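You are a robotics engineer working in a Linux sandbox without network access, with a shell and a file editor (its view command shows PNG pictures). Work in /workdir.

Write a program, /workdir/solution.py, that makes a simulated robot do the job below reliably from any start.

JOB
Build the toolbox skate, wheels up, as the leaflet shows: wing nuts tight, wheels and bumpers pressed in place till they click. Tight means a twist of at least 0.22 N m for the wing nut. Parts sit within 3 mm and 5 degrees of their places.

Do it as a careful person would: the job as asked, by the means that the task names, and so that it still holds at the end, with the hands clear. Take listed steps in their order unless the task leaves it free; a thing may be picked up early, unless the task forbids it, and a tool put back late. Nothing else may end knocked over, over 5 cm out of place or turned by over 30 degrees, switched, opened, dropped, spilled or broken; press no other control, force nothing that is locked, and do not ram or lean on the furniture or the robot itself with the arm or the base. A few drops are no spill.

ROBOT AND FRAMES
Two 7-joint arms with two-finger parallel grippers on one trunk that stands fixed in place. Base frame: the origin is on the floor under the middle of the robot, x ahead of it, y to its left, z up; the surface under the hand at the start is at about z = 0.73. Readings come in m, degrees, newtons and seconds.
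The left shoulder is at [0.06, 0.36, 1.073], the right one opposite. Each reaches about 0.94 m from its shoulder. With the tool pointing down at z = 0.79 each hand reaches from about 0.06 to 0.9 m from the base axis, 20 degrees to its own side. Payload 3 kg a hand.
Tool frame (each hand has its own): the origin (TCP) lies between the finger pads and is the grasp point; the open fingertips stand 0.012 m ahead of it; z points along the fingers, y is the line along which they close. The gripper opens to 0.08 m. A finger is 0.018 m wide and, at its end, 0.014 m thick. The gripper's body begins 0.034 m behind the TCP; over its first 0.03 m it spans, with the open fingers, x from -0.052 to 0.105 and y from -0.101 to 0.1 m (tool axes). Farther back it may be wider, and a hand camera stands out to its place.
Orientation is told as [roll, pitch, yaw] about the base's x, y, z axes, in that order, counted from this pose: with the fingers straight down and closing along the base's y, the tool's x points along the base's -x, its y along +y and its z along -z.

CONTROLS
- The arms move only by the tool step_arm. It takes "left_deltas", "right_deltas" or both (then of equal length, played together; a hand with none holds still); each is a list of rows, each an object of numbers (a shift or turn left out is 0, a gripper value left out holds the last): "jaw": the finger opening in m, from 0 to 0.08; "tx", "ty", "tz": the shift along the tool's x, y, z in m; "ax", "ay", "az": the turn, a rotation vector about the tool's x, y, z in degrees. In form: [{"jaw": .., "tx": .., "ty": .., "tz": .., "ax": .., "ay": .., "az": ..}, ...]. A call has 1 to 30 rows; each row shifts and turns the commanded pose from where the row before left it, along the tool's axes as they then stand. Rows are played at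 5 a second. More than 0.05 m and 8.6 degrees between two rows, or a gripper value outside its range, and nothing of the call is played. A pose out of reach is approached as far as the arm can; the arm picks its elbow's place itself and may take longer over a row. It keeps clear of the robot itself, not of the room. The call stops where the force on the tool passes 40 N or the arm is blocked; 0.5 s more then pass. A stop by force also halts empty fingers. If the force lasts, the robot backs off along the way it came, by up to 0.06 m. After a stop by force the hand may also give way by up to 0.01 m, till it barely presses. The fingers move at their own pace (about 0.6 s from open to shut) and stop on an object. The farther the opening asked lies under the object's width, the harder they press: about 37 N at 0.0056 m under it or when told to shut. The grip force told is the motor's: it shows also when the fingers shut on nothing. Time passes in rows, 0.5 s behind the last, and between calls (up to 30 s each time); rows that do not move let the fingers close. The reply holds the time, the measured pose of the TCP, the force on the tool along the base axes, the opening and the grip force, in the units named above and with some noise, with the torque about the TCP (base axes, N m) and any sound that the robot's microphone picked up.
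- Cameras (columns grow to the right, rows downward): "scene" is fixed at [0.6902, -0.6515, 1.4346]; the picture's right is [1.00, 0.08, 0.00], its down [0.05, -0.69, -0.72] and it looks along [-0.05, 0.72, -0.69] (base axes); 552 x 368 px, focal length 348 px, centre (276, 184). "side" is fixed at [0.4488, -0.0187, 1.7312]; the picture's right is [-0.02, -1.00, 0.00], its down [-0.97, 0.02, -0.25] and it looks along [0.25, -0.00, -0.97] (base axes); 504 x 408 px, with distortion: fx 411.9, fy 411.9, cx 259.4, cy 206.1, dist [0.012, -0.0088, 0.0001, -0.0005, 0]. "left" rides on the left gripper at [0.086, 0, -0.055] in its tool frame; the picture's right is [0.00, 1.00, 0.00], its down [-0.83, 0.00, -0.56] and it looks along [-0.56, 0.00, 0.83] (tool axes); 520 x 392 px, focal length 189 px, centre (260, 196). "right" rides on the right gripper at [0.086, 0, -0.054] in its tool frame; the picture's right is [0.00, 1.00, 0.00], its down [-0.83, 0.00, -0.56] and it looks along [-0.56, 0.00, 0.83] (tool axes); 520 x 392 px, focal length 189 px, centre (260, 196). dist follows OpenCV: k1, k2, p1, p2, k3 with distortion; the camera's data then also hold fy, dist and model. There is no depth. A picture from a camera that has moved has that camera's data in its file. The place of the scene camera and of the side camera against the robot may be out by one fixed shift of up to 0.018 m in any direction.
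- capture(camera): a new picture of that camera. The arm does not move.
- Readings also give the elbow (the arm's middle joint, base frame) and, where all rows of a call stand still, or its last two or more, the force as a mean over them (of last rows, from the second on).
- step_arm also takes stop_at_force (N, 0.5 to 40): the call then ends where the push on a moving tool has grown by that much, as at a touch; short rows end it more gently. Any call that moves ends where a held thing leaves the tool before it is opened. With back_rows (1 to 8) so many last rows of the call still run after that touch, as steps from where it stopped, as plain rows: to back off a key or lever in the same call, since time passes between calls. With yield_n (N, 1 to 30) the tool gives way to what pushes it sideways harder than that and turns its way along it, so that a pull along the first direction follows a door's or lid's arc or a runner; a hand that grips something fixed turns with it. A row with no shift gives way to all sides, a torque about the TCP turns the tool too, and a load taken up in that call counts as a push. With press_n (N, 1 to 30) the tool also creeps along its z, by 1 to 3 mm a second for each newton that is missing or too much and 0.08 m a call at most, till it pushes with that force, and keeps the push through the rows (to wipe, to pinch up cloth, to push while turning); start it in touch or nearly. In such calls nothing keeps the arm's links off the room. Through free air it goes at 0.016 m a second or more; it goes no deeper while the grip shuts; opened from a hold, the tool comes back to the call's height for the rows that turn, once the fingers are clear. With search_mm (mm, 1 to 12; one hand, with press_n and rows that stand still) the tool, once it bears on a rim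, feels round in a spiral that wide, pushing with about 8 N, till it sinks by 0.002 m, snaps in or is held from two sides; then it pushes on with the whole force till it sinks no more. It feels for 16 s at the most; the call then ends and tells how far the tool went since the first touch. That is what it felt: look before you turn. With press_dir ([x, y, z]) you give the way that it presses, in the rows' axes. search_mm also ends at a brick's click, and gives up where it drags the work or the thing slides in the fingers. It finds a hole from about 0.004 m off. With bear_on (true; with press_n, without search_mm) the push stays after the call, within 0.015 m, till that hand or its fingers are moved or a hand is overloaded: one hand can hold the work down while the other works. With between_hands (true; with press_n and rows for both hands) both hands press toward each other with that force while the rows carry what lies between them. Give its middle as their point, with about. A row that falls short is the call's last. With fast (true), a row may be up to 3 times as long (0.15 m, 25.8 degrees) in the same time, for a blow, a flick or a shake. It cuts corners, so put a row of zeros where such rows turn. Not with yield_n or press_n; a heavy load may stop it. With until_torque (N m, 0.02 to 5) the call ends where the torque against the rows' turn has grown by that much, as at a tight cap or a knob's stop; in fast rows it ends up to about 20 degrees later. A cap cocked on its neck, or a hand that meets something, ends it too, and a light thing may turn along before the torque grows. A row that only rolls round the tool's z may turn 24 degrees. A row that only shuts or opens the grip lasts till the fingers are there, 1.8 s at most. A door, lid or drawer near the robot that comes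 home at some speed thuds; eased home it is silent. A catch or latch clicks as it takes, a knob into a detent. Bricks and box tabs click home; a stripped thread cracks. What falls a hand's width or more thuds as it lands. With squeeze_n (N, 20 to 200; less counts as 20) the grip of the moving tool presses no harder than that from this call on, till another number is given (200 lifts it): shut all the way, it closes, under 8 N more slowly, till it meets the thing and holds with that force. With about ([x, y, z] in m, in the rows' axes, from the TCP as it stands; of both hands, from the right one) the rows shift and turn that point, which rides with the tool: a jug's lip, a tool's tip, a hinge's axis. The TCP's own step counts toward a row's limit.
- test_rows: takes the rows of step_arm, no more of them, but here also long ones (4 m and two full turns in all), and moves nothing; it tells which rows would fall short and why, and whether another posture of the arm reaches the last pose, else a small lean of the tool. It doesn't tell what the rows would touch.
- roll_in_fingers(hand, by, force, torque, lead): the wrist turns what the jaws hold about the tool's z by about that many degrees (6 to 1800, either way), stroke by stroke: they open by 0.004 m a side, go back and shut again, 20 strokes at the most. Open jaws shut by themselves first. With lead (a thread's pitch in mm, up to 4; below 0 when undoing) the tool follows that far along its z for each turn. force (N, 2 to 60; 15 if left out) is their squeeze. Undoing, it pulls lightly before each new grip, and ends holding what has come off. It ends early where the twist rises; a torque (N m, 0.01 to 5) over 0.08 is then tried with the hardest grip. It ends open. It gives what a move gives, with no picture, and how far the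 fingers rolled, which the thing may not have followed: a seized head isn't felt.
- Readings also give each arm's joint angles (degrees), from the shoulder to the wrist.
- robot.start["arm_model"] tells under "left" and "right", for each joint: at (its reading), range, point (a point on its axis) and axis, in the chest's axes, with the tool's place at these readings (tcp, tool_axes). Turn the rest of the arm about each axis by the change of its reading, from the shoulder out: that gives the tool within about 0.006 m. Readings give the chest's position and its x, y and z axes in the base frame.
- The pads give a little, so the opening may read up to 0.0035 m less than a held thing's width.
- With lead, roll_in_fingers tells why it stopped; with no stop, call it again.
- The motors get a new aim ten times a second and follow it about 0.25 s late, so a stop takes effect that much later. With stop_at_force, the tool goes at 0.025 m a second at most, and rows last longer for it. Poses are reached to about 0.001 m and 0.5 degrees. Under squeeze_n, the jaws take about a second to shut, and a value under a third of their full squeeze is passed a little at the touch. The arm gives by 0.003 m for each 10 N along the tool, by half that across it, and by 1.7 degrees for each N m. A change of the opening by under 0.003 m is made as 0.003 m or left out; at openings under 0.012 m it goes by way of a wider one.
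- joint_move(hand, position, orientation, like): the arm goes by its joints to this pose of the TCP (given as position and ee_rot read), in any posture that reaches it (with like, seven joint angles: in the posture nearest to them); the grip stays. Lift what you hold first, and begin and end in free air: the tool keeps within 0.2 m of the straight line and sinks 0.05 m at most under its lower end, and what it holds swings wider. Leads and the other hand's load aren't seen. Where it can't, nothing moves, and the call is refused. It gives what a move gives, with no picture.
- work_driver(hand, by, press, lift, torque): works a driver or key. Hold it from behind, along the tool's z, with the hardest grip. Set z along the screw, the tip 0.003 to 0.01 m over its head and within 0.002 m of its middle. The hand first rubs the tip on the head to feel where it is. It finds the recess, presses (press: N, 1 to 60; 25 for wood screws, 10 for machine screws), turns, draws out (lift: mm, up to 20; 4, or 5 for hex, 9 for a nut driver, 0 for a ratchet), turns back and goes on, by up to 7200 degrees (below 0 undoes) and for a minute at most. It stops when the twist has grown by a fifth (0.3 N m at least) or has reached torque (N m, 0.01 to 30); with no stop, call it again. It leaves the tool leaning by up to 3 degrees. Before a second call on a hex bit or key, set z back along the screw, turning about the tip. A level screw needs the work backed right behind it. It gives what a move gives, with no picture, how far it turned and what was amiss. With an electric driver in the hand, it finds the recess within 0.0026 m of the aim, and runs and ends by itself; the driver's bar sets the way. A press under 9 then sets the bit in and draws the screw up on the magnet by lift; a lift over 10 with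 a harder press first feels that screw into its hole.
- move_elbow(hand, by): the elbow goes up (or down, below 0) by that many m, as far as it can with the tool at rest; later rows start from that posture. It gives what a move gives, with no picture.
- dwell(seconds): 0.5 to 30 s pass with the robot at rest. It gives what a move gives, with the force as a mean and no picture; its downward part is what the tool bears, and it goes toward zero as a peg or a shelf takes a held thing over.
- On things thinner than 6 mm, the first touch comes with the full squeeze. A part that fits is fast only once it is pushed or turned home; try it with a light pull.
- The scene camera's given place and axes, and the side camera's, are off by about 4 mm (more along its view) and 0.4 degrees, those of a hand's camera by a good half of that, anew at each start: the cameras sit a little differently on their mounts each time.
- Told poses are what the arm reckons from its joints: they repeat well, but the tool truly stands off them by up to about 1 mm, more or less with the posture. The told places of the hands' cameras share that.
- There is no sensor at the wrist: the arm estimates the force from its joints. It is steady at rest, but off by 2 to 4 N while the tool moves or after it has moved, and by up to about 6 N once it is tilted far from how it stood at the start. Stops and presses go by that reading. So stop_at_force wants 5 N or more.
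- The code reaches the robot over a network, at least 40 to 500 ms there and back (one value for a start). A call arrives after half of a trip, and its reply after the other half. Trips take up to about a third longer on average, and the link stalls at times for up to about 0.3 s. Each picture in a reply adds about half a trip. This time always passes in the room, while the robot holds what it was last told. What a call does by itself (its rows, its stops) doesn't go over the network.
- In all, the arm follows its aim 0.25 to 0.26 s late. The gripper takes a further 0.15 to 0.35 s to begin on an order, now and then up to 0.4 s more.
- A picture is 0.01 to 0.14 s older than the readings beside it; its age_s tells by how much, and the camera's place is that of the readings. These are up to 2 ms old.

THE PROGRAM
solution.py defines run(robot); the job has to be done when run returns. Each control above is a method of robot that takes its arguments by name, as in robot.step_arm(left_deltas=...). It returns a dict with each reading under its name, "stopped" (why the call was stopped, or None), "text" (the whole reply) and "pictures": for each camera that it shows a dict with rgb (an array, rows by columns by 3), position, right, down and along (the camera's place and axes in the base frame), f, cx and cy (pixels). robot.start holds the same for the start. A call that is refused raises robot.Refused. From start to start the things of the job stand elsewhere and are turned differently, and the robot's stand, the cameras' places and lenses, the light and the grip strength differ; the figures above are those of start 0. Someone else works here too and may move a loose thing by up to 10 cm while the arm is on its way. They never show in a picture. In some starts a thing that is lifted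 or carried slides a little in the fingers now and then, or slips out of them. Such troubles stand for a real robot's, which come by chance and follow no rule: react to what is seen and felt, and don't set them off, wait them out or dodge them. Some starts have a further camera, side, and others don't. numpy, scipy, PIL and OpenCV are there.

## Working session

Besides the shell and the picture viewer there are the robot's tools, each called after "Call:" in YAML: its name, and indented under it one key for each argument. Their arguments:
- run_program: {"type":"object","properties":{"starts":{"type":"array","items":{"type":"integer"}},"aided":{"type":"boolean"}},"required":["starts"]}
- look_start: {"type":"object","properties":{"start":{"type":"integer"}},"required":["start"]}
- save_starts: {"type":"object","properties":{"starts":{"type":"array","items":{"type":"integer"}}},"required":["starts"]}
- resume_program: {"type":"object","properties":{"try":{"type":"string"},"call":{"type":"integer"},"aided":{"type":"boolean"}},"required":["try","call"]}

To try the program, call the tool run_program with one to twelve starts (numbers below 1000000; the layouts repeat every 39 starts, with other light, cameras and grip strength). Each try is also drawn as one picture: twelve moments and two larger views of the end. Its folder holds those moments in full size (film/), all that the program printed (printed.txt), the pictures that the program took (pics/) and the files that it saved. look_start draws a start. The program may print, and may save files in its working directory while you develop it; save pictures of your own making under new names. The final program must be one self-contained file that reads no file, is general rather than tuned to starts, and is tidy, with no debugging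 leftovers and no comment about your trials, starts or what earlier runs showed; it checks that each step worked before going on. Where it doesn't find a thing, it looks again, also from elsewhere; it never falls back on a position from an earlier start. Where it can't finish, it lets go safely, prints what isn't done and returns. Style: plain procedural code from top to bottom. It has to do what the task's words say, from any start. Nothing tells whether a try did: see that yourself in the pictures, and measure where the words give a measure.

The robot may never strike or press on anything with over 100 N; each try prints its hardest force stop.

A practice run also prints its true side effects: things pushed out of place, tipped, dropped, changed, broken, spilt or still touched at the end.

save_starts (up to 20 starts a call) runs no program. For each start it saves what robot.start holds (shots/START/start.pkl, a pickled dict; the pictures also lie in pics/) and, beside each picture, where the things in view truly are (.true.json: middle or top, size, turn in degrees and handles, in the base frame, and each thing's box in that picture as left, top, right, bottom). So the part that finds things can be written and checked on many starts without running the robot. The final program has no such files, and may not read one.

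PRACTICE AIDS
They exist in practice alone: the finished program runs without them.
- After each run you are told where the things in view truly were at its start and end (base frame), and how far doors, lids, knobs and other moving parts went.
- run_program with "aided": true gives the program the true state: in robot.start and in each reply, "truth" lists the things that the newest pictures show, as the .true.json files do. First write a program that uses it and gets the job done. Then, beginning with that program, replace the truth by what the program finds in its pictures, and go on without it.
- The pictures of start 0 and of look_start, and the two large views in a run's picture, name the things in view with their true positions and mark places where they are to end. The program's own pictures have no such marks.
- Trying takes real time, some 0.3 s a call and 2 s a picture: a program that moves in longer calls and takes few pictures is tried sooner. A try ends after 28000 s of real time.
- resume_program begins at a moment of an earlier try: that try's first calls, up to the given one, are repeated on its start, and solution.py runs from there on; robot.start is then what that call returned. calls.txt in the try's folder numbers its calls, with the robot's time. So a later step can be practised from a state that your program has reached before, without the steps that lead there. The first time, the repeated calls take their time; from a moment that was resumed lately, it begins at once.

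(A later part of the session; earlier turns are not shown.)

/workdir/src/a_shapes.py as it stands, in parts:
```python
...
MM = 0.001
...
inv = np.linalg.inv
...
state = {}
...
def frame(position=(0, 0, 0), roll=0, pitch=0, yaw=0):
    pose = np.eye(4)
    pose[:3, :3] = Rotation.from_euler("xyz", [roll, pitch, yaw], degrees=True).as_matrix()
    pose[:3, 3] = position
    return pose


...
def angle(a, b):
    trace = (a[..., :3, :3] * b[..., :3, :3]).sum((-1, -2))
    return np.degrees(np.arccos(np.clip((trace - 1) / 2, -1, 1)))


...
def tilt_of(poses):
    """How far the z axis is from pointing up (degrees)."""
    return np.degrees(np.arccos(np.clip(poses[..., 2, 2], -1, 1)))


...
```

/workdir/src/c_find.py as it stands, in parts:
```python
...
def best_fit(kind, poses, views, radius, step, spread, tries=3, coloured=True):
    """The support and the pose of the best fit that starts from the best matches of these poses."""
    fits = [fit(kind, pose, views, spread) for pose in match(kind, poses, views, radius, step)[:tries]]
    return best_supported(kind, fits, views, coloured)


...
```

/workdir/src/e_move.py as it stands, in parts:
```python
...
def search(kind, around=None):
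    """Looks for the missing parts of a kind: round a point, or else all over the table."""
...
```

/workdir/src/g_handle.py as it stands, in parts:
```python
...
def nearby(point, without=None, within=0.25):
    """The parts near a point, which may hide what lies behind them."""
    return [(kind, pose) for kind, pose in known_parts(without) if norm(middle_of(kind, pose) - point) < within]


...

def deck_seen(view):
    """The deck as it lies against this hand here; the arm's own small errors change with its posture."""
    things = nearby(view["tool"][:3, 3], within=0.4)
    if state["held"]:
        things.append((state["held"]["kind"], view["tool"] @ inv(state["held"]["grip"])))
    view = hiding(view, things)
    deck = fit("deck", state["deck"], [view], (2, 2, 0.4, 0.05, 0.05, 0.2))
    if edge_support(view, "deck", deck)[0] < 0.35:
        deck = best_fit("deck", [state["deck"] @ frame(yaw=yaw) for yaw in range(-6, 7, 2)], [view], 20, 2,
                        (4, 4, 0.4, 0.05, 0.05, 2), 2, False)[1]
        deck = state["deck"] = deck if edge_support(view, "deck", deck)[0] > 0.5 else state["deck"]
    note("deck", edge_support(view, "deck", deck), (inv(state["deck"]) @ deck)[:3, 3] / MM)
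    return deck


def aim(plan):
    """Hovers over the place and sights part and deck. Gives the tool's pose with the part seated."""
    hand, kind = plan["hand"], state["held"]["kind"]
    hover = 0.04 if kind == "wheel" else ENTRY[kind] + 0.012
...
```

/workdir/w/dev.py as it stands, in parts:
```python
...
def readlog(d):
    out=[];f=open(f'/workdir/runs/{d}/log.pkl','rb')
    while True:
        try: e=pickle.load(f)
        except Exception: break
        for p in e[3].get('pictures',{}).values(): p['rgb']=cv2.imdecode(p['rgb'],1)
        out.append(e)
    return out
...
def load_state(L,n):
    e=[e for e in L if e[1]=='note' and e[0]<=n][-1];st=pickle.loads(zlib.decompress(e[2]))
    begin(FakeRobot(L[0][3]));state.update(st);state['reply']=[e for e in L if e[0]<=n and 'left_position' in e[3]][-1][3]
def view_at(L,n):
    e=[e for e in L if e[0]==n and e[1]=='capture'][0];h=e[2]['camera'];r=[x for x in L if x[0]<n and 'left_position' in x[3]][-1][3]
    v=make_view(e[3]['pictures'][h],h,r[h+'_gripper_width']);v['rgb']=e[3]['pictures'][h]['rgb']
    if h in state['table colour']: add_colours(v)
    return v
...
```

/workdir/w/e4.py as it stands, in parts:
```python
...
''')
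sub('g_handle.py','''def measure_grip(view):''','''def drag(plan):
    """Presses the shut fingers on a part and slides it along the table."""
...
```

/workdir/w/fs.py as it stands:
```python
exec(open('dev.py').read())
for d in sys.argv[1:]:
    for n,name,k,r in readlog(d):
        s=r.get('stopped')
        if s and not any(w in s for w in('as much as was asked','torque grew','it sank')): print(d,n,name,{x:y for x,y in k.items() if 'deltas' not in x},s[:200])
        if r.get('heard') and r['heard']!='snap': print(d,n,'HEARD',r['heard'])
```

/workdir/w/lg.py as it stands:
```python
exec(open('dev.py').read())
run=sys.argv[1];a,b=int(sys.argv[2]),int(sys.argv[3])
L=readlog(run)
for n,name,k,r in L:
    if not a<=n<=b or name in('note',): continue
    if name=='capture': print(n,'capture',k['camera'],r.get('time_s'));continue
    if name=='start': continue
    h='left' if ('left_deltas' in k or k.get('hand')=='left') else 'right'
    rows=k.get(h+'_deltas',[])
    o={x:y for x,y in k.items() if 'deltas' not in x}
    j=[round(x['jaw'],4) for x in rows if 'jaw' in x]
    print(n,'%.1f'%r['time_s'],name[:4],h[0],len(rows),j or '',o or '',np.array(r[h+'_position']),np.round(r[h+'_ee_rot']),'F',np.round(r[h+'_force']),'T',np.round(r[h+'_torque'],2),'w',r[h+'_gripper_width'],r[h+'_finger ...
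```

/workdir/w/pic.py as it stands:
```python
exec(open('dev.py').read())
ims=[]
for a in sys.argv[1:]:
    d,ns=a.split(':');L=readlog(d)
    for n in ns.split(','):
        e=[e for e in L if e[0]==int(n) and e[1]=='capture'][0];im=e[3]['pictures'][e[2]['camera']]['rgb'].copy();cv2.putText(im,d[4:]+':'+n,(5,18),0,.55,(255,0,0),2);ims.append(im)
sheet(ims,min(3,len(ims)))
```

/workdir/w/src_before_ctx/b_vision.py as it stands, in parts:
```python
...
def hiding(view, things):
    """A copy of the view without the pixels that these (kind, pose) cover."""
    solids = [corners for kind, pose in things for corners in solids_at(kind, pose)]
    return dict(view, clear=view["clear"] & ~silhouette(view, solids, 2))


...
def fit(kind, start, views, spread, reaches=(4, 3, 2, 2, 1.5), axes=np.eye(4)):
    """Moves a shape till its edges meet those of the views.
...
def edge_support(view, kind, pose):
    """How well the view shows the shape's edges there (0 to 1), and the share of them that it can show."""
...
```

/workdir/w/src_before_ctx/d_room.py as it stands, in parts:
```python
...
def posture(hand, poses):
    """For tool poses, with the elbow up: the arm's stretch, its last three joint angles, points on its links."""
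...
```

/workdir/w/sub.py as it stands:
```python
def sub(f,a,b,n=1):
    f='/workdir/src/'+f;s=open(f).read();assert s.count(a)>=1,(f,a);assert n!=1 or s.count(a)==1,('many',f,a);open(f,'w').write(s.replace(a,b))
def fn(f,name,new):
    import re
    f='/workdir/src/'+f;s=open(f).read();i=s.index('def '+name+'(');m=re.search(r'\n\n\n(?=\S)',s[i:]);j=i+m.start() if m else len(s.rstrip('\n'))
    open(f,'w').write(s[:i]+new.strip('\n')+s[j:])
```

```bash
cd /workdir/src && cat > /tmp/e1.py <<'EOF'
from sub import *
fn('g_handle.py', 'deck_seen', '''def deck_seen(view):
    """The deck as it lies against this hand here; the arm's own small errors change with its posture."""
    things = nearby(view["tool"][:3, 3], within=0.4)
    if state["held"]:
        things.append((state["held"]["kind"], view["tool"] @ inv(state["held"]["grip"])))
    view = hiding(view, things)
    deck = fit("deck", state["deck"], [view], (2, 2, 0.4, 0.05, 0.05, 0.2))
    score = edge_support(view, "deck", deck)[0]
    if score < 0.65:  # It may have been pushed.
        turned = [state["deck"] @ frame(yaw=yaw) for yaw in range(-8, 9, 2)]
        pushed = best_fit("deck", turned, [view], 20, 2, (4, 4, 0.4, 0.05, 0.05, 2), 3, False)[1]
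        note("deck pushed?", score, edge_support(view, "deck", pushed)[0], (inv(state["deck"]) @ pushed)[:3, 3] / MM, angle(pushed, state["deck"]))
        if edge_support(view, "deck", pushed)[0] > max(score + 0.12, 0.5):
            state["deck"] = pushed
            return pushed
    note("deck", edge_support(view, "deck", deck), (inv(state["deck"]) @ deck)[:3, 3] / MM)
    return deck if score > 0.35 else state["deck"]
''')
EOF
PYTHONPATH=/workdir/w python3 /tmp/e1.py; cd ../w; tail -5 dev.py; cat > t33.py <<'EOF'
exec(open('dev.py').read())
import re
def note(*w):
    if w[0] != 'deck': print('   ', *[np.round(x, 2) if not isinstance(x, str) else x for x in w])
for d in sys.argv[1:]:
    ns = [int(l.split()[0]) for l in open(f'/workdir/runs/{d}/notes.txt') if re.search(r' deck \[0\.[0-6]', l)]
    if not ns: continue
    L = readlog(d)
    for n in sorted(set(ns)):
        if not [e for e in L if e[0] == n and e[1] == 'capture']: continue
        load_state(L, n - 1); v = view_at(L, n)
        print(d, n); t = time.time(); deck_seen(v)
EOF
timeout 550 python3 t33.py 026_start142 026_start125 026_start139 016_start118 016_start123 016_start124 2>&1 | paste - - | cut -c1-150
```

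```text
def saved_views(d):
    s=int(d.split('start')[1])%39;L=readlog(d);begin(FakeRobot(L[0][3]));st=pickle.load(open(f'st{s}.pkl','rb'));state.update(st);vs=[]
    for h in HANDS:
        vs.append(make_view(L[0][3]['pictures'][h],h,.08));vs[-1]['rgb']=L[0][3]['pictures'][h]['rgb'];add_colours(vs[-1])
    return vs+[view_at(L,e[0]) for e in L if e[1]=='capture' and e[0]<=21][:8],truth(s)
026_start142 488	    deck pushed? 0.36 0.75 [7.11 3.16 0.57] 2.3
026_start142 497	    deck pushed? 0.35 0.75 [7.09 3.58 0.37] 2.3
026_start142 505	    deck pushed? 0.36 0.77 [6.84 3.32 0.68] 2.3
026_start142 528	    deck pushed? 0.38 0.63 [ 3.51 -1.28  0.53] 3.18
026_start142 536	    deck pushed? 0.36 0.6 [ 3.48 -0.89  0.54] 3.21
026_start142 551	    deck pushed? 0.36 0.63 [ 3.43 -0.65  0.51] 3.19
026_start142 559	    deck pushed? 0.36 0.57 [ 3.86 -0.72  0.22] 3.82
026_start125 346	    deck pushed? 0.51 0.68 [-1.94  1.62  0.01] 0.48
026_start125 353	    deck pushed? 0.5 0.82 [-2.29  0.75  0.72] 0.43
026_start125 360	026_start139 457
    deck pushed? 0.51 0.77 [-1.18 -2.8   0.19] 0.64	026_start139 481
    deck pushed? 0.5 0.82 [-1.76 -3.02  0.05] 0.75	016_start118 154
    deck pushed? 0.61 0.62 [ 0.67 -0.08  0.04] 0.1	016_start118 344
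    deck pushed? 0.56 0.62 [-0.18 -2.08  0.27] 1.62	016_start118 360
    deck pushed? 0.56 0.61 [-0.09 -1.17 -0.03] 0.47	016_start123 178
    deck pushed? 0.64 0.74 [-2.23 -0.57  0.4 ] 0.02	016_start123 324
    deck pushed? 0.61 0.64 [-1.94  0.18  0.12] 0.42	016_start124 156
    deck pushed? 0.64 0.79 [-2.03 -0.16  0.28] 0.04	016_start124 242
    deck pushed? 0.65 0.54 [-2.    0.04  0.19] 0.37	016_start124 421
    deck pushed? 0.58 0.68 [-0.04 -5.66 -0.  ] 0.23	
```

```bash
cd /workdir && grep " deck " runs/016_start124/notes.txt | tail -14; echo; grep " deck " runs/026_start125/notes.txt | tail -14;  echo; grep " deck " runs/026_start139/notes.txt | tail -14; cd w; python3 pic.py 016_start124:421 026_start125:353 026_start142:528
```

```text
337 979s deck [0.7 0.5] [0.0 -0.1 -0.3]
357 1038s deck [0.9 0.3] [-1.0 -0.2 -0.1]
362 1047s deck [0.9 0.4] [-0.8 -0.4 -0.3]
369 1073s deck [0.9 0.2] [-0.4 0.4 0.0]
374 1081s deck [0.8 0.3] [-0.6 0.1 0.4]
381 1095s deck [0.9 0.2] [-0.8 0.3 0.5]
388 1114s deck [0.9 0.2] [-0.7 0.0 0.1]
395 1127s deck [0.8 0.3] [-1.0 0.1 0.1]
402 1140s deck [0.9 0.2] [-0.8 0.2 0.1]
409 1159s deck [1.0 0.2] [-0.3 0.3 0.0]
414 1168s deck [1.0 0.2] [-0.3 0.1 0.0]
421 1186s deck [0.6 0.3] [-0.1 -1.1 -0.0]
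427 1198s deck [0.7 0.4] [-0.2 -0.2 0.1]
435 1214s deck [0.9 0.3] [0.2 0.1 0.2]

313 973s deck [0.9 0.5] [-2.0 0.3 -0.0]
318 983s deck [0.9 0.5] [-1.9 0.2 0.1]
331 1020s deck [0.9 0.2] [-1.1 0.8 -0.0]
338 1033s deck [0.9 0.2] [-1.2 1.0 0.0]
346 1059s deck [0.6 0.2] [0.5 1.2 0.0]
353 1077s deck [0.5 0.3] [0.7 1.2 0.0]
360 1093s deck [0.5 0.2] [0.2 1.1 0.1]
366 1108s deck [0.9 0.2] [-2.2 0.9 0.0]
375 1137s deck [1.0 0.2] [-1.4 0.8 -0.0]
383 1152s deck [0.8 0.3] [-1.6 0.6 -0.1]
390 1169s deck [1.0 0.2] [-1.5 0.6 0.0]
396 1186s deck [0.7 0.3] [-0.8 -0.2 0.0]
403 1206s deck [0.7 0.4] [-0.8 0.3 0.1]
410 1220s deck [0.9 0.3] [-0.7 0.3 0.1]

429 1161s deck [0.9 0.5] [-1.5 -2.6 -0.0]
444 1209s deck [0.7 0.4] [-0.2 -2.4 0.4]
451 1220s deck [0.8 0.5] [0.0 -2.2 0.4]
457 1234s deck [0.6 0.5] [0.6 -2.4 -0.1]
462 1243s deck [0.7 0.4] [0.4 -1.8 -0.1]
466 1249s deck [0.7 0.4] [-0.3 -2.2 0.1]
474 1270s deck [0.9 0.2] [-0.8 -3.2 -0.1]
481 1283s deck [0.5 0.3] [-0.8 0.6 -0.1]
488 1296s deck [0.9 0.2] [-0.8 -3.2 -0.0]
494 1313s deck [0.9 0.1] [-1.6 -1.9 0.3]
501 1327s deck [0.8 0.3] [-1.5 -2.0 0.2]
508 1339s deck [1.0 0.2] [-1.3 -2.0 0.1]
527 1392s deck [1.0 0.2] [-1.0 -1.5 -0.1]
532 1401s deck [1.0 0.1] [-1.1 -1.9 -0.1]
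```

View /workdir/w/m.png

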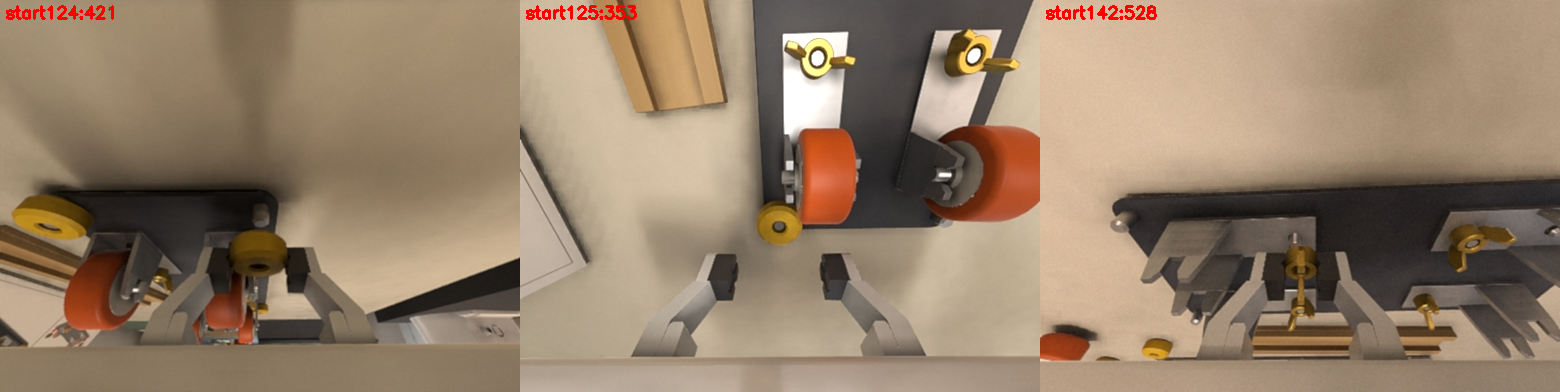

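```bash
cd /workdir/src && cat > /tmp/e1.py <<'EOF'
from sub import *
sub('g_handle.py', 'if score < 0.65:  # It', 'if score < 0.6:  # It')
sub('g_handle.py', 'max(score + 0.12, 0.5)', 'max(score + 0.15, 0.5)')
EOF
PYTHONPATH=/workdir/w python3 /tmp/e1.py; cd ..; grep -n "FAILED" -B8 -A6 runs/026_start143/notes.txt | cut -c1-150 | sed -n 1,75p; grep -n "40\.\|force on the tool pass\|40 N" runs/026_start139/notes.txt | head
```

```text
34-67 156s hangs 0.21
35-68 156s deck [0.9 0.4] [-0.6 0.3 0.1]
36-68 156s seat fork 0.79 [0.7 -1.0 0.0]
37-68 156s PLAN wing nut left 3 0 1.77 [0.421 -0.200 0.739]
38-69 163s elbow 32.10 [24.8 51.1 37.1 96.5 -40.5 46.9 -96.1]
39-70 164s elbow 13.06 [42.7 44.2 16.0 98.2 -17.6 40.3 -108.7] [0.2 -0.2 -1.0]
40-71 164s refind wing nut 0.80 [-1.7 0.3 -0.0] 0.07
41-73 169s grip wing nut 16.00 35.20 [-0.5 -0.7 0.3]
42:75 175s FAILED the wing nut has left the fingers
43-80 183s spot wing nut [0.575 -0.065 0.739] 0.45
44-86 196s tumbled 0.31 0.74 [570.9 -65.0 752.9] 11.77
45-86 196s PLAN wing nut left 3 0 2.45 [0.571 -0.065 0.753]
46-88 202s refind wing nut 0.71 [0.2 -0.1 0.1] 0.74
47-90 207s grip wing nut 15.80 35.70 [-0.3 -0.3 0.7]
48-92 213s in hand wing nut 0.66 [-1.0 0.0 -0.2 0.0 0.2 -0.0] 0.67 [-0.3 0.0 -0.8 -0.0 0.9 -0.1]
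--
155-270 752s seat wheel 0.78 [1.9 -2.4 0.0]
156-274 758s deck [0.9 0.4] [-0.7 -3.8 -0.0]
157-274 758s seat wheel 0.79 [1.9 0.4 0.0]
158-274 758s PLAN wheel right None 14 8.37 [0.601 -0.246 0.751]
159-276 773s refind wheel 0.91 [-0.7 -0.2 -0.7] 8.08
160-278 778s grip wheel 48.60 35.20 [0.3 -0.1 -0.3]
161-280 787s elbow -41.21 [24.1 65.3 40.6 73.0 -20.8 87.4 -146.0]
162-281 788s elbow -18.35 [38.3 58.0 18.6 73.6 -1.9 84.9 -155.9] [-0.9 -0.9 0.5]
163:282 788s FAILED the wheel has left the fingers
164-285 799s unwind [-10.5 -6.4 -29.2 140.2 -4.1 45.7 -27.0]
165-286 800s unwound [-37.9 -6.1 -2.0 140.3 0.0 45.9 -29.8]
166-290 808s spot wheel [0.443 0.155 0.750] 0.94
167-290 808s PLAN wheel right 0 20 6.14 [0.453 0.154 0.750]
168:291 821s FAILED no free way
169-291 821s PLAN wheel left None 14 9.54 [0.468 -0.034 0.751]
170-292 839s elbow 30.31 [21.5 48.2 41.4 108.7 -80.9 86.3 -28.1]
171-293 840s elbow 12.24 [41.0 40.1 18.4 109.6 -68.3 73.1 -31.0] [-0.8 0.2 -0.9]
172-294 840s refind wheel 0.90 [-0.9 0.5 0.0] 4.01
173-296 845s grip wheel 48.40 35.00 [0.3 -0.2 0.4]
174-297 850s elbow 40.70 [16.2 58.6 44.8 89.8 -37.8 88.1 -165.3]
--
186-316 888s press 1.11 snap [-2.5 -1.3 1.5]
187-318 890s deck [0.9 0.3] [-2.3 -2.9 0.2]
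188-318 890s seat wheel 0.80 [-0.9 -0.5 0.0]
189-318 890s PLAN wheel right None 16 10.35 [0.453 0.154 0.750]
190-320 913s elbow -36.51 [18.9 52.7 47.5 102.6 -84.8 66.8 -49.8]
191-321 914s elbow -15.95 [38.1 42.3 23.1 103.5 -68.5 52.0 -52.9] [-0.4 0.4 1.2]
192-322 914s refind wheel 0.90 [7.0 -2.9 -0.6] 3.66
193-325 920s grip wheel 48.80 35.70 [-0.0 0.6 1.2]
194:326 922s FAILED stopped in row 8 (right hand): the held thing left the tool; the comma
195-330 931s elbow -31.61 [-2.7 36.1 54.6 117.4 -40.9 47.6 -144.0]
196-331 932s elbow -9.28 [28.8 23.2 20.9 119.6 -13.1 39.2 -161.7] [-0.2 -0.3 -0.2]
197-332 932s spot wheel [0.443 0.052 0.750] 0.90
198-332 932s PLAN wheel right None 15 7.57 [0.434 0.045 0.750]
199-334 946s refind wheel 0.84 [-0.3 -0.4 -0.6] 4.43
200-336 951s grip wheel 49.30 35.20 [-0.2 0.2 -0.9]
41:70 163s unwound [-35.3 -6.3 -4.5 140.6 -0.4 45.4 -29.7]
70:119 318s unwind [-11.4 -7.4 -28.3 140.4 -5.2 46.3 -25.7]
71:120 320s unwound [-38.7 -6.2 -1.1 140.4 -0.4 45.8 -29.2]
138:251 700s unwind [-93.3 -9.6 53.3 140.1 11.1 46.4 -38.4]
139:252 703s unwound [-39.8 -6.3 0.0 140.5 0.1 45.6 -29.7]
144:263 729s unwind [16.2 -10.7 -56.1 140.4 -12.3 46.3 -20.7]
145:264 732s unwound [-39.2 -6.2 -0.6 140.5 0.0 45.7 -29.6]
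157:287 802s unwound [-38.5 -6.2 -1.3 140.4 -0.2 45.8 -29.7]
174:328 890s elbow -27.15 [8.9 47.4 32.2 103.4 -37.3 40.5 -102.8]
200:370 1017s unwind [-13.8 -6.6 -25.9 140.2 -3.6 45.8 -27.4]
```

```bash
cd /workdir/w && python3 fs.py 026_start139; grep -n "FAILED" -B5 -A4 ../runs/026_start139/notes.txt | cut -c1-150 | sed -n 1,60p
```

```text
026_start139 169 step_arm {} stopped in row 16 (right hand): the held thing left the tool; the commanded pose is now the measured one
026_start139 185 step_arm {} stopped in row 6 (right hand): the held thing left the tool; the commanded pose is now the measured one
026_start139 235 step_arm {} stopped in row 1 (right hand): the force on the tool passed its limit at 40 N (the readings are from after the stop); the commanded pose is now the measured one
93-162 446s deck [1.0 0.3] [-1.4 -0.3 0.4]
94-162 446s seat wing nut 0.81 [0.1 -0.3 0.0]
95-162 446s PLAN wing nut right None 16 5.71 [0.626 -0.235 0.739]
96-165 456s refind wing nut 0.76 [-0.2 0.6 0.0] 1.11
97-168 461s grip wing nut 34.50 30.20 [-1.0 -0.4 -0.0]
98:169 465s FAILED stopped in row 16 (right hand): the held thing left the tool; the comm
99-174 473s spot wing nut [0.460 -0.120 0.739] 0.35
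100-180 483s tumbled 0.26 0.76 [460.9 -116.5 738.1] 89.75
101-180 483s PLAN wing nut right None 27 4.06 [0.786 -0.161 0.739]
102-182 490s refind wing nut 0.78 [-1.1 0.1 0.0] 0.09
103-184 494s grip wing nut 15.10 30.10 [-0.1 0.4 0.1]
104:185 496s FAILED stopped in row 6 (right hand): the held thing left the tool; the comma
105-190 504s spot wing nut [0.778 -0.163 0.739] 0.77
106-190 504s PLAN wing nut right 0 0 2.83 [0.779 -0.161 0.739]
107-192 509s refind wing nut 0.82 [-0.2 -0.1 0.0] 0.33
108-194 513s grip wing nut 16.20 29.90 [0.8 0.3 0.1]
--
158-291 809s spot wing nut [0.408 0.152 0.739] 0.28
159-297 818s tumbled 0.27 0.77 [411.2 151.3 738.5] 90.96
160-297 818s PLAN wing nut left None 83 14.04 [0.411 0.151 0.739]
161-299 824s refind wing nut 0.78 [-0.3 1.0 0.1] 0.70
162-301 829s grip wing nut 0.00 23.50 [0.2 -0.4 0.2]
163:302 831s FAILED the jaws missed the wing nut
164-306 838s spot wing nut [0.398 0.182 0.739] 0.29
165-312 850s tumbled 0.26 0.76 [401.0 181.4 738.2] 90.16
166-312 850s PLAN wing nut left None 83 13.03 [0.401 0.181 0.738]
167-314 857s refind wing nut 0.76 [-0.3 0.7 0.1] 1.07
168-316 862s grip wing nut 0.00 23.50 [0.3 0.2 0.2]
169:317 864s FAILED the jaws missed the wing nut
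170-321 870s spot wing nut [0.380 0.200 0.739] 0.74
171-321 870s PLAN wing nut right 2 0 1.39 [0.379 0.200 0.739]
172-324 881s refind wing nut 0.84 [0.0 -0.5 -0.0] 0.93
173-327 886s grip wing nut 16.20 29.80 [-0.5 0.9 0.6]
```

```bash
cd /workdir && python3 - <<'EOF'
import glob,re
for f in sorted(glob.glob('runs/0[012][0-9]_start*/notes.txt')):
    if int(f[5:8])<12: continue
    L=open(f).read().split('\n')
    for i,l in enumerate(L):
        m=re.search(r'PLAN wing nut (\w+) (\w+) (\d+)',l)
        if m and int(m[3])>=80:
            out=[]
            for k in L[i+1:i+14]:
                if 'PLAN' in k: out.append('next '+' '.join(k.split()[5:8])); break
                if ' grip ' in k or 'FAILED' in k or 'set down' in k or 'met' in k: out.append(' '.join(k.split()[2:])[:40])
            print(f[5:-10],l.split()[0],m[1],m[3],out)
EOF
cd w; python3 lg.py 026_start139 230 238 | cut -c1-200
```

```text
014_start63 80 right 90 ['grip wing nut 2.70 29.90 [-0.1 0.8 0.4]', 'FAILED stopped in row 8 (right hand): th', 'next right 1 0']
014_start74 73 right 90 ['grip wing nut 34.50 27.70 [-0.8 0.2 1.0]', 'set down wing nut False -0.04', 'next right 1 0']
015_start113 84 right 90 ['grip wing nut 34.50 30.80 [-0.1 -0.5 -0.', 'set down wing nut False -0.34', 'next right 2 0']
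015_start80 279 left 89 ['grip wing nut 0.00 22.60 [0.0 -1.0 0.5]', 'FAILED the jaws missed the wing nut', 'next left 0 0']
015_start88 67 right 90 ['grip wing nut 34.60 27.00 [-0.8 -0.3 -0.', 'set down wing nut False -0.02', 'next right 1 0']
026_start128 219 right 90 ['grip wing nut 17.00 37.10 [1.3 -0.7 0.3]', 'FAILED the wing nut has left the fingers', 'next left None 91']
026_start128 240 left 91 ['grip wing nut 34.30 37.20 [0.3 0.1 -1.0]', 'FAILED stopped in row 23 (left hand): th', 'next right None 83']
026_start128 263 right 83 ['grip wing nut 14.60 37.10 [0.9 1.8 5.0]', 'FAILED the jaws missed the wing nut']
026_start128 285 left 86 ['grip wing nut 23.50 36.50 [0.9 0.6 0.9]', 'set down wing nut True 2.51', 'next right 0 0']
026_start139 231 right 90 ['grip wing nut 9.30 29.80 [0.7 -0.8 0.3]', 'set down wing nut False 0.24', 'next left None 89']
026_start139 249 left 89 ['grip wing nut 32.80 30.10 [-0.0 -0.8 0.2', 'set down wing nut False 7.40', 'next right None 91']
026_start139 275 right 91 ['grip wing nut 34.50 30.20 [0.1 0.1 0.4]', 'set down wing nut False 1.09', 'next left None 83']
026_start139 297 left 83 ['grip wing nut 0.00 23.50 [0.2 -0.4 0.2]', 'FAILED the jaws missed the wing nut', 'next left None 83']
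026_start139 312 left 83 ['grip wing nut 0.00 23.50 [0.3 0.2 0.2]', 'FAILED the jaws missed the wing nut', 'next right 2 0']
026_start142 450 right 112 ['grip wing nut 12.70 26.10 [-2.6 -1.5 3.0', 'set down wing nut False 5.43', 'next right None 83']
026_start142 469 right 83 ['grip wing nut 0.00 13.00 [-0.6 0.2 0.5]', 'FAILED the jaws missed the wing nut', 'next left 3 0']
230 635.7 step r 6 [0.029]  [0.6357 0.0436 0.8027] [ 0.  0. 86.] F [ 0. -0. -1.] T [0.17 0.02 0.05] w 0.029 0.1 J   
231 capture right None
232 659.4 step r 15 [0.0377]  [ 0.4503 -0.1111  0.7957] [  0.  15. -14.] F [-0.  2. -1.] T [ 0.   -0.05 -0.13] w 0.038 0.2 J   
233 capture right None
234 662.1 step r 10  {'stop_at_force': 10} [ 0.4511 -0.1113  0.7459] [  0.  15. -13.] F [-1.  0. -0.] T [-0.06 -0.15  0.01] w 0.038 0.0 J   
235 663.3 step r 1 [0.0]  [ 0.4511 -0.1118  0.746 ] [  1.  15. -13.] F [-1.  1.  1.] T [-0.14 -0.22 -0.23] w 0.0093 29.8 J  stopped in row 1 (right hand): the force on the tool passed its limit at 40 
236 665.1 step r 6   [ 0.3977 -0.1121  0.7666] [ 0. 15.  0.] F [ 0.  0. -1.] T [-0.25 -0.05  0.11] w 0.0093 30.3 J   
237 665.9 step r 1   [ 0.3985 -0.1119  0.7582] [ 1. 15.  0.] F [-1.  0. -1.] T [-0.14 -0.19 -0.03] w 0.0093 30.3 J   
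238 669.6 step r 18  {'stop_at_force': 5} [ 0.3982 -0.112   0.7461] [ 1. 15.  0.] F [0. 0. 1.] T [ 0.02 -0.11 -0.06] w 0.0093 29.7 J  stopped in row 16 (right hand): the force on the tool changed by a
```

```bash
cd /workdir/w && cat zoom.py; python3 lg.py 026_start139 297 303 | cut -c1-200; python3 - <<'EOF'
exec(open('dev.py').read())
for d,n in (('026_start139',297),('026_start139',312),('026_start142',469),('026_start128',263),('026_start128',285),('026_start139',249)):
    L=readlog(d);load_state(L,n)
    for p in state['loose']:
        if p['kind']=='wing nut' and tilt_of(p['pose'])>30: print(d,n,p['pose'][:3,3],'wing dir',p['pose'][:3,0],'axis',p['pose'][:3,2])
EOF
python3 pic.py 026_start139:299,314 026_start142:472
```

```text
exec(open('dev.py').read())
ims=[]
for a in sys.argv[1:]:
    d,ns=a.split(':');L=readlog(d)
    for n in map(int,ns.split(',')):
        e=[e for e in L if e[0]==n and e[1]=='capture'][0];im=e[3]['pictures'][e[2]['camera']]['rgb'][170:320,173:347].copy()
        im=cv2.resize(im,None,fx=3,fy=3,interpolation=cv2.INTER_CUBIC);im=(255*(im/255.)**0.7).astype(np.uint8);cv2.putText(im,d[4:]+':%d'%n,(5,18),0,.55,(255,0,0),2);ims.append(im)
sheet(ims,min(3,len(ims)))
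297 capture left None
298 824.1 step l 11 [0.047]  [0.4171 0.1484 0.7975] [  0.  42. -29.] F [ 1. -2.  1.] T [0.14 0.18 0.02] w 0.0467 0.1 J   
299 capture left None
300 827.2 step l 12  {'stop_at_force': 10} [0.4171 0.1483 0.7469] [ -0.  42. -30.] F [ 2. -3.  2.] T [0.26 0.22 0.11] w 0.0467 0.1 J   
301 828.9 step l 1 [0.0]  [0.4173 0.1483 0.7472] [ -0.  42. -30.] F [ 2. -3.  1.] T [0.29 0.25 0.09] w 0.0 23.5 J   
302 831.1 step l 5 [0.047]  [0.4171 0.1484 0.7921] [ -0.  42. -30.] F [ 2. -2.  1.] T [ 0.23  0.22 -0.06] w 0.047 0.0 J   
303 834.0 step l 11 [0.08]  [0.4109 0.1524 0.8801] [-0.  0. 20.] F [-1. -0.  2.] T [ 0.07 -0.13 -0.05] w 0.08 0.0 J   
026_start139 297 [0.4031 0.1559 0.7387] wing dir [-0.4565 -0.8165  0.3536] axis [ 0.8696 -0.4935 -0.0168]
026_start139 312 [0.3939 0.1874 0.7382] wing dir [-0.6025 -0.7209  0.3425] axis [ 0.7667 -0.642  -0.0028]
026_start142 469 [ 0.4016 -0.0422  0.7386] wing dir [ 0.0343  0.9348 -0.3535] axis [-0.9993  0.0376  0.0023]
026_start128 263 [0.4042 0.1094 0.739 ] wing dir [-0.2907 -0.8841  0.3658] axis [-0.946  0.323  0.029]
026_start128 285 [0.4332 0.1065 0.7389] wing dir [ 0.3301  0.8725 -0.3601] axis [ 0.936  -0.3521  0.0048]
026_start139 249 [ 0.4139 -0.1099  0.7383] wing dir [-0.6785 -0.6487  0.3448] axis [-0.6934  0.7205 -0.009 ]
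```

View /workdir/w/m.png

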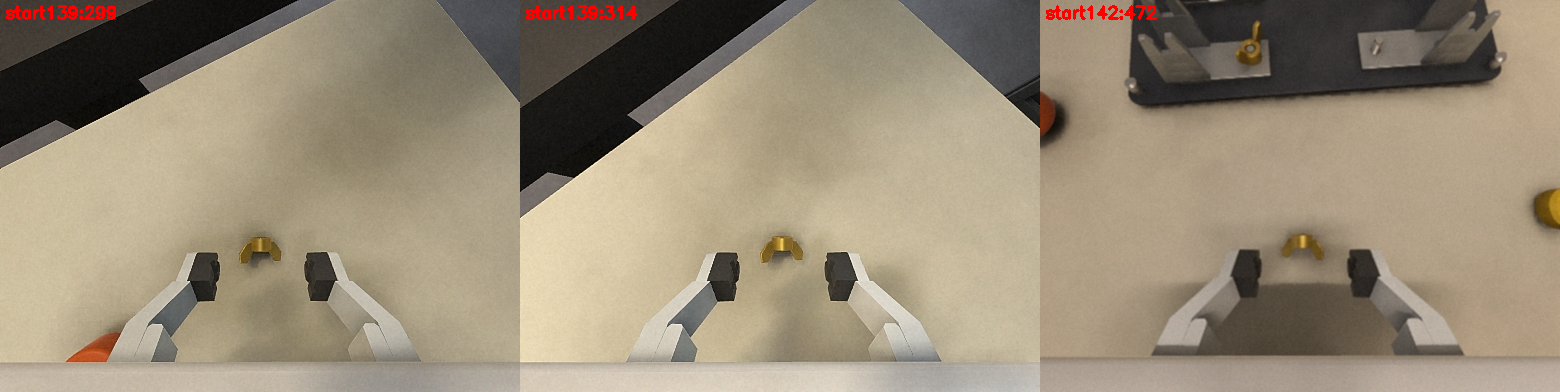

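```bash
cd /workdir/w && cat xs.py; echo ------; cat x0.py | head -30; cat ../src/d_room.py
```

```text
import cv2,glob,sys,numpy as np
fs=sorted(glob.glob('/workdir/runs/%s/x_*.png'%sys.argv[1]));ims=[]
for f in fs:
    im=cv2.imread(f)[90:360,130:390];im=cv2.resize(im,None,fx=2,fy=2,interpolation=cv2.INTER_CUBIC);im=(255*(im/255.)**0.7).astype(np.uint8);cv2.putText(im,f.split('x_')[-1],(5,18),0,.55,(0,0,255),2);ims.append(im)
while len(ims)%3: ims.append(ims[0]*0)
cv2.imwrite('m.png',np.vstack([np.hstack(ims[i:i+3]) for i in range(0,len(ims),3)]))
------


h = "left"
def snap(name):
    p = state["robot"].capture(camera=h)["pictures"][h]["rgb"]
    cv2.imwrite("x_%s.png" % name, p[..., ::-1])
    r = state["reply"]
    print(name, r["time_s"], r[h + "_position"], r[h + "_force"], r[h + "_torque"], r[h + "_gripper_width"], r[h + "_finger_force"], (r["stopped"] or "")[:60], r.get("heard"))


# ---------------------------------------------------------------- reach and clearance

UPPER_ARM, FOREARM, FOREARM_BEND = 0.3266, 0.3928, np.radians(12.1)
WRIST_BACK, WRIST_ASIDE, LINK_RADIUS = 0.207, 0.088, 0.058
FULL_STRETCH = 0.716

# The hand's body as boxes in the tool frame (mm): palm, side box, camera in three steps, its rod, flange.
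BODY = [((-21, 21), (-102, 102), (-100, -34)), ((-52, -21), (-18, 18), (-82, -43)),
        ((74, 91), (-15, 15), (-76, -44)), ((91, 100), (-15, 15), (-78, -52)), ((100, 109), (-15, 15), (-78, -61)),
        ((21, 90), (-8, 8), (-90, -58)), ((-62, 62), (-62, 62), (-160, -105))]


def posture(hand, poses):
    """For tool poses, with the elbow up: the arm's stretch, its last three joint angles, points on its links."""
    shoulder = state["shoulder"][hand]
    z = poses[:, :3, 2]
    back = poses[:, :3, 3] - WRIST_BACK * z
    forearm = unit(back - shoulder)
    for _ in range(6):
        outward = unit(forearm - z * (forearm * z).sum(1, keepdims=True))
        wrist = back - WRIST_ASIDE * outward
        stretch = norm(wrist - shoulder, axis=1)
        line = unit(wrist - shoulder)
        across = unit(np.cross((0, 0, 1), line))
        cosine = (stretch ** 2 + FOREARM ** 2 - UPPER_ARM ** 2) / (2 * stretch * FOREARM)
        dip = (np.arccos(np.clip(cosine, -1, 1)) + FOREARM_BEND)[:, None]
        forearm = line * np.cos(dip) + np.cross(across, line) * np.sin(dip)
    hinge = np.cross(outward, z)
    roll = np.arctan2((np.cross(across, hinge) * forearm).sum(1), (across * hinge).sum(1))
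    bend = np.arccos(np.clip((forearm * z).sum(1), -1, 1))
    spin = np.arctan2(-(poses[:, :3, 1] * outward).sum(1), -(poses[:, :3, 0] * outward).sum(1))
    spin = np.degrees(spin) * state["spin sense"][hand]
    lowest = np.mean(state["spin range"][hand]) - 180
    links = np.stack([back, wrist, wrist + 0.07 * hinge, wrist - 0.07 * hinge, wrist - 0.12 * forearm,
                      wrist - 0.24 * forearm], 1)
    return stretch, np.degrees(roll), np.degrees(bend), (spin - lowest) % 360 + lowest, links


def strain(hand, poses):
    """What these tool poses cost the arm; infinite where it can't take them."""
    stretch, roll, bend, spin, _ = posture(hand, poses)
    low, high = state["spin range"][hand]
    spare = np.minimum(spin - low, high - spin)
    able = (stretch < FULL_STRETCH) & (stretch > 0.27) & (abs(roll) < 115) & (bend > 14) & (bend < 170) & (spare > 7)
    cost = ((np.maximum(stretch - 0.68, 0) / 0.02) ** 2 + np.maximum(abs(roll) - 45, 0) / 40 + np.maximum(30 - bend, 0) / 15
            + np.maximum(25 - spare, 0) / 15)
    return np.where(able, cost, np.inf)


def things_about(without=None):
    things = [(name, state[name]) for name in ("deck", "tray", "leaflet") if state[name] is not None]
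    return things + known_parts(without)


def make_room(things):
    """What the hands must keep off: a map of heights, and points on the things' edges."""
    heights = np.where(state["clutter"], TABLE + 35 * MM, TABLE).astype(np.float32)
    rim = state["clutter"] & (cv2.erode(state["clutter"].astype(np.uint8), disc(1)) == 0)
    points = [np.c_[GRID[rim], heights[rim]][::2]]
    for kind, pose in things:
        samples = SHAPES[kind]["samples"]
        placed = apply(pose, samples[:, :3])
        points.append(placed[np.unique(np.rint(placed / (4 * MM)), axis=0, return_index=True)[1]])
        for corners, planes in zip(solids_at(kind, pose), SHAPES[kind]["planes"]):
            planes = planes @ inv(pose)
            (i, j), (k, m) = cell_of(corners.min(0)), cell_of(corners.max(0)) + 1
            rise = np.where(abs(planes[:, 2]) < 1e-6, 1e-6, planes[:, 2])
            level = -(GRID[i:k, j:m] @ planes[:, :2].T + planes[:, 3]) / rise
            top, bottom = np.where(rise > 0, level, np.inf).min(2), np.where(rise < 0, level, -np.inf).max(2)
            heights[i:k, j:m] = np.maximum(heights[i:k, j:m], np.where(top >= bottom, top, 0))
    return dict(heights=heights, points=np.vstack(points).astype(np.float32))


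def cell_of(points):
    return np.clip(np.rint((points[..., :2] - GRID[0, 0]) / CELL).astype(int), 0, np.array(GRID.shape[:2]) - 1)


def height_over(room, points):
    cells = cell_of(points)
    return points[..., 2] - room["heights"][cells[..., 0], cells[..., 1]]


def box_gaps(boxes, points):
    """The least distance of the points from each box; below zero inside."""
    outside = abs(points[:, None] - boxes.mean(2)) - np.diff(boxes)[..., 0] / 2
    return (norm(np.maximum(outside, 0), axis=2) + np.minimum(outside.max(2), 0)).min(0, initial=1)


def hand_boxes(opening, held=None):
    """The hand as boxes in the tool frame (m): four for the fingers, then its body and what it holds."""
    half = opening / 2 / MM
    fingers = [((-x, x), sorted((k * half, k * (half + thick))), z) for k in (1, -1)
               for x, thick, z in ((9, 14, (-9, 12)), (12, 24, (-34, -9)))]
    boxes = np.array(fingers + BODY) * MM
    if held is not None:
        corners = apply(inv(held["grip"]), SHAPES[held["kind"]]["corners"])
        boxes = np.vstack([boxes, [np.c_[corners.min(0), corners.max(0)]]])
    return boxes


def clearance(hand, poses, boxes, room):
    """The room left round hand and arm at each tool pose (m), less what their outline may be off by."""
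    corners = np.array([box(*sides) for sides in boxes])
    links = posture(hand, poses)[4]
    gaps = []
    for pose, centres in zip(poses, links):
        near = room["points"][norm(room["points"] - pose[:3, 3], axis=1) < 0.22]
        beside = box_gaps(boxes, apply(inv(pose), near))
        above = height_over(room, apply(pose, corners)).min(1)
        arm = min(norm(room["points"][::3, None] - centres, axis=2).min(), height_over(room, centres).min())
        gaps.append(min(beside[:4].min(), 5 * above[:4].min(), beside[4:].min() - 2 * MM, above[4:].min() - 2 * MM,
                        arm - LINK_RADIUS - 5 * MM))
    return np.array(gaps)
```

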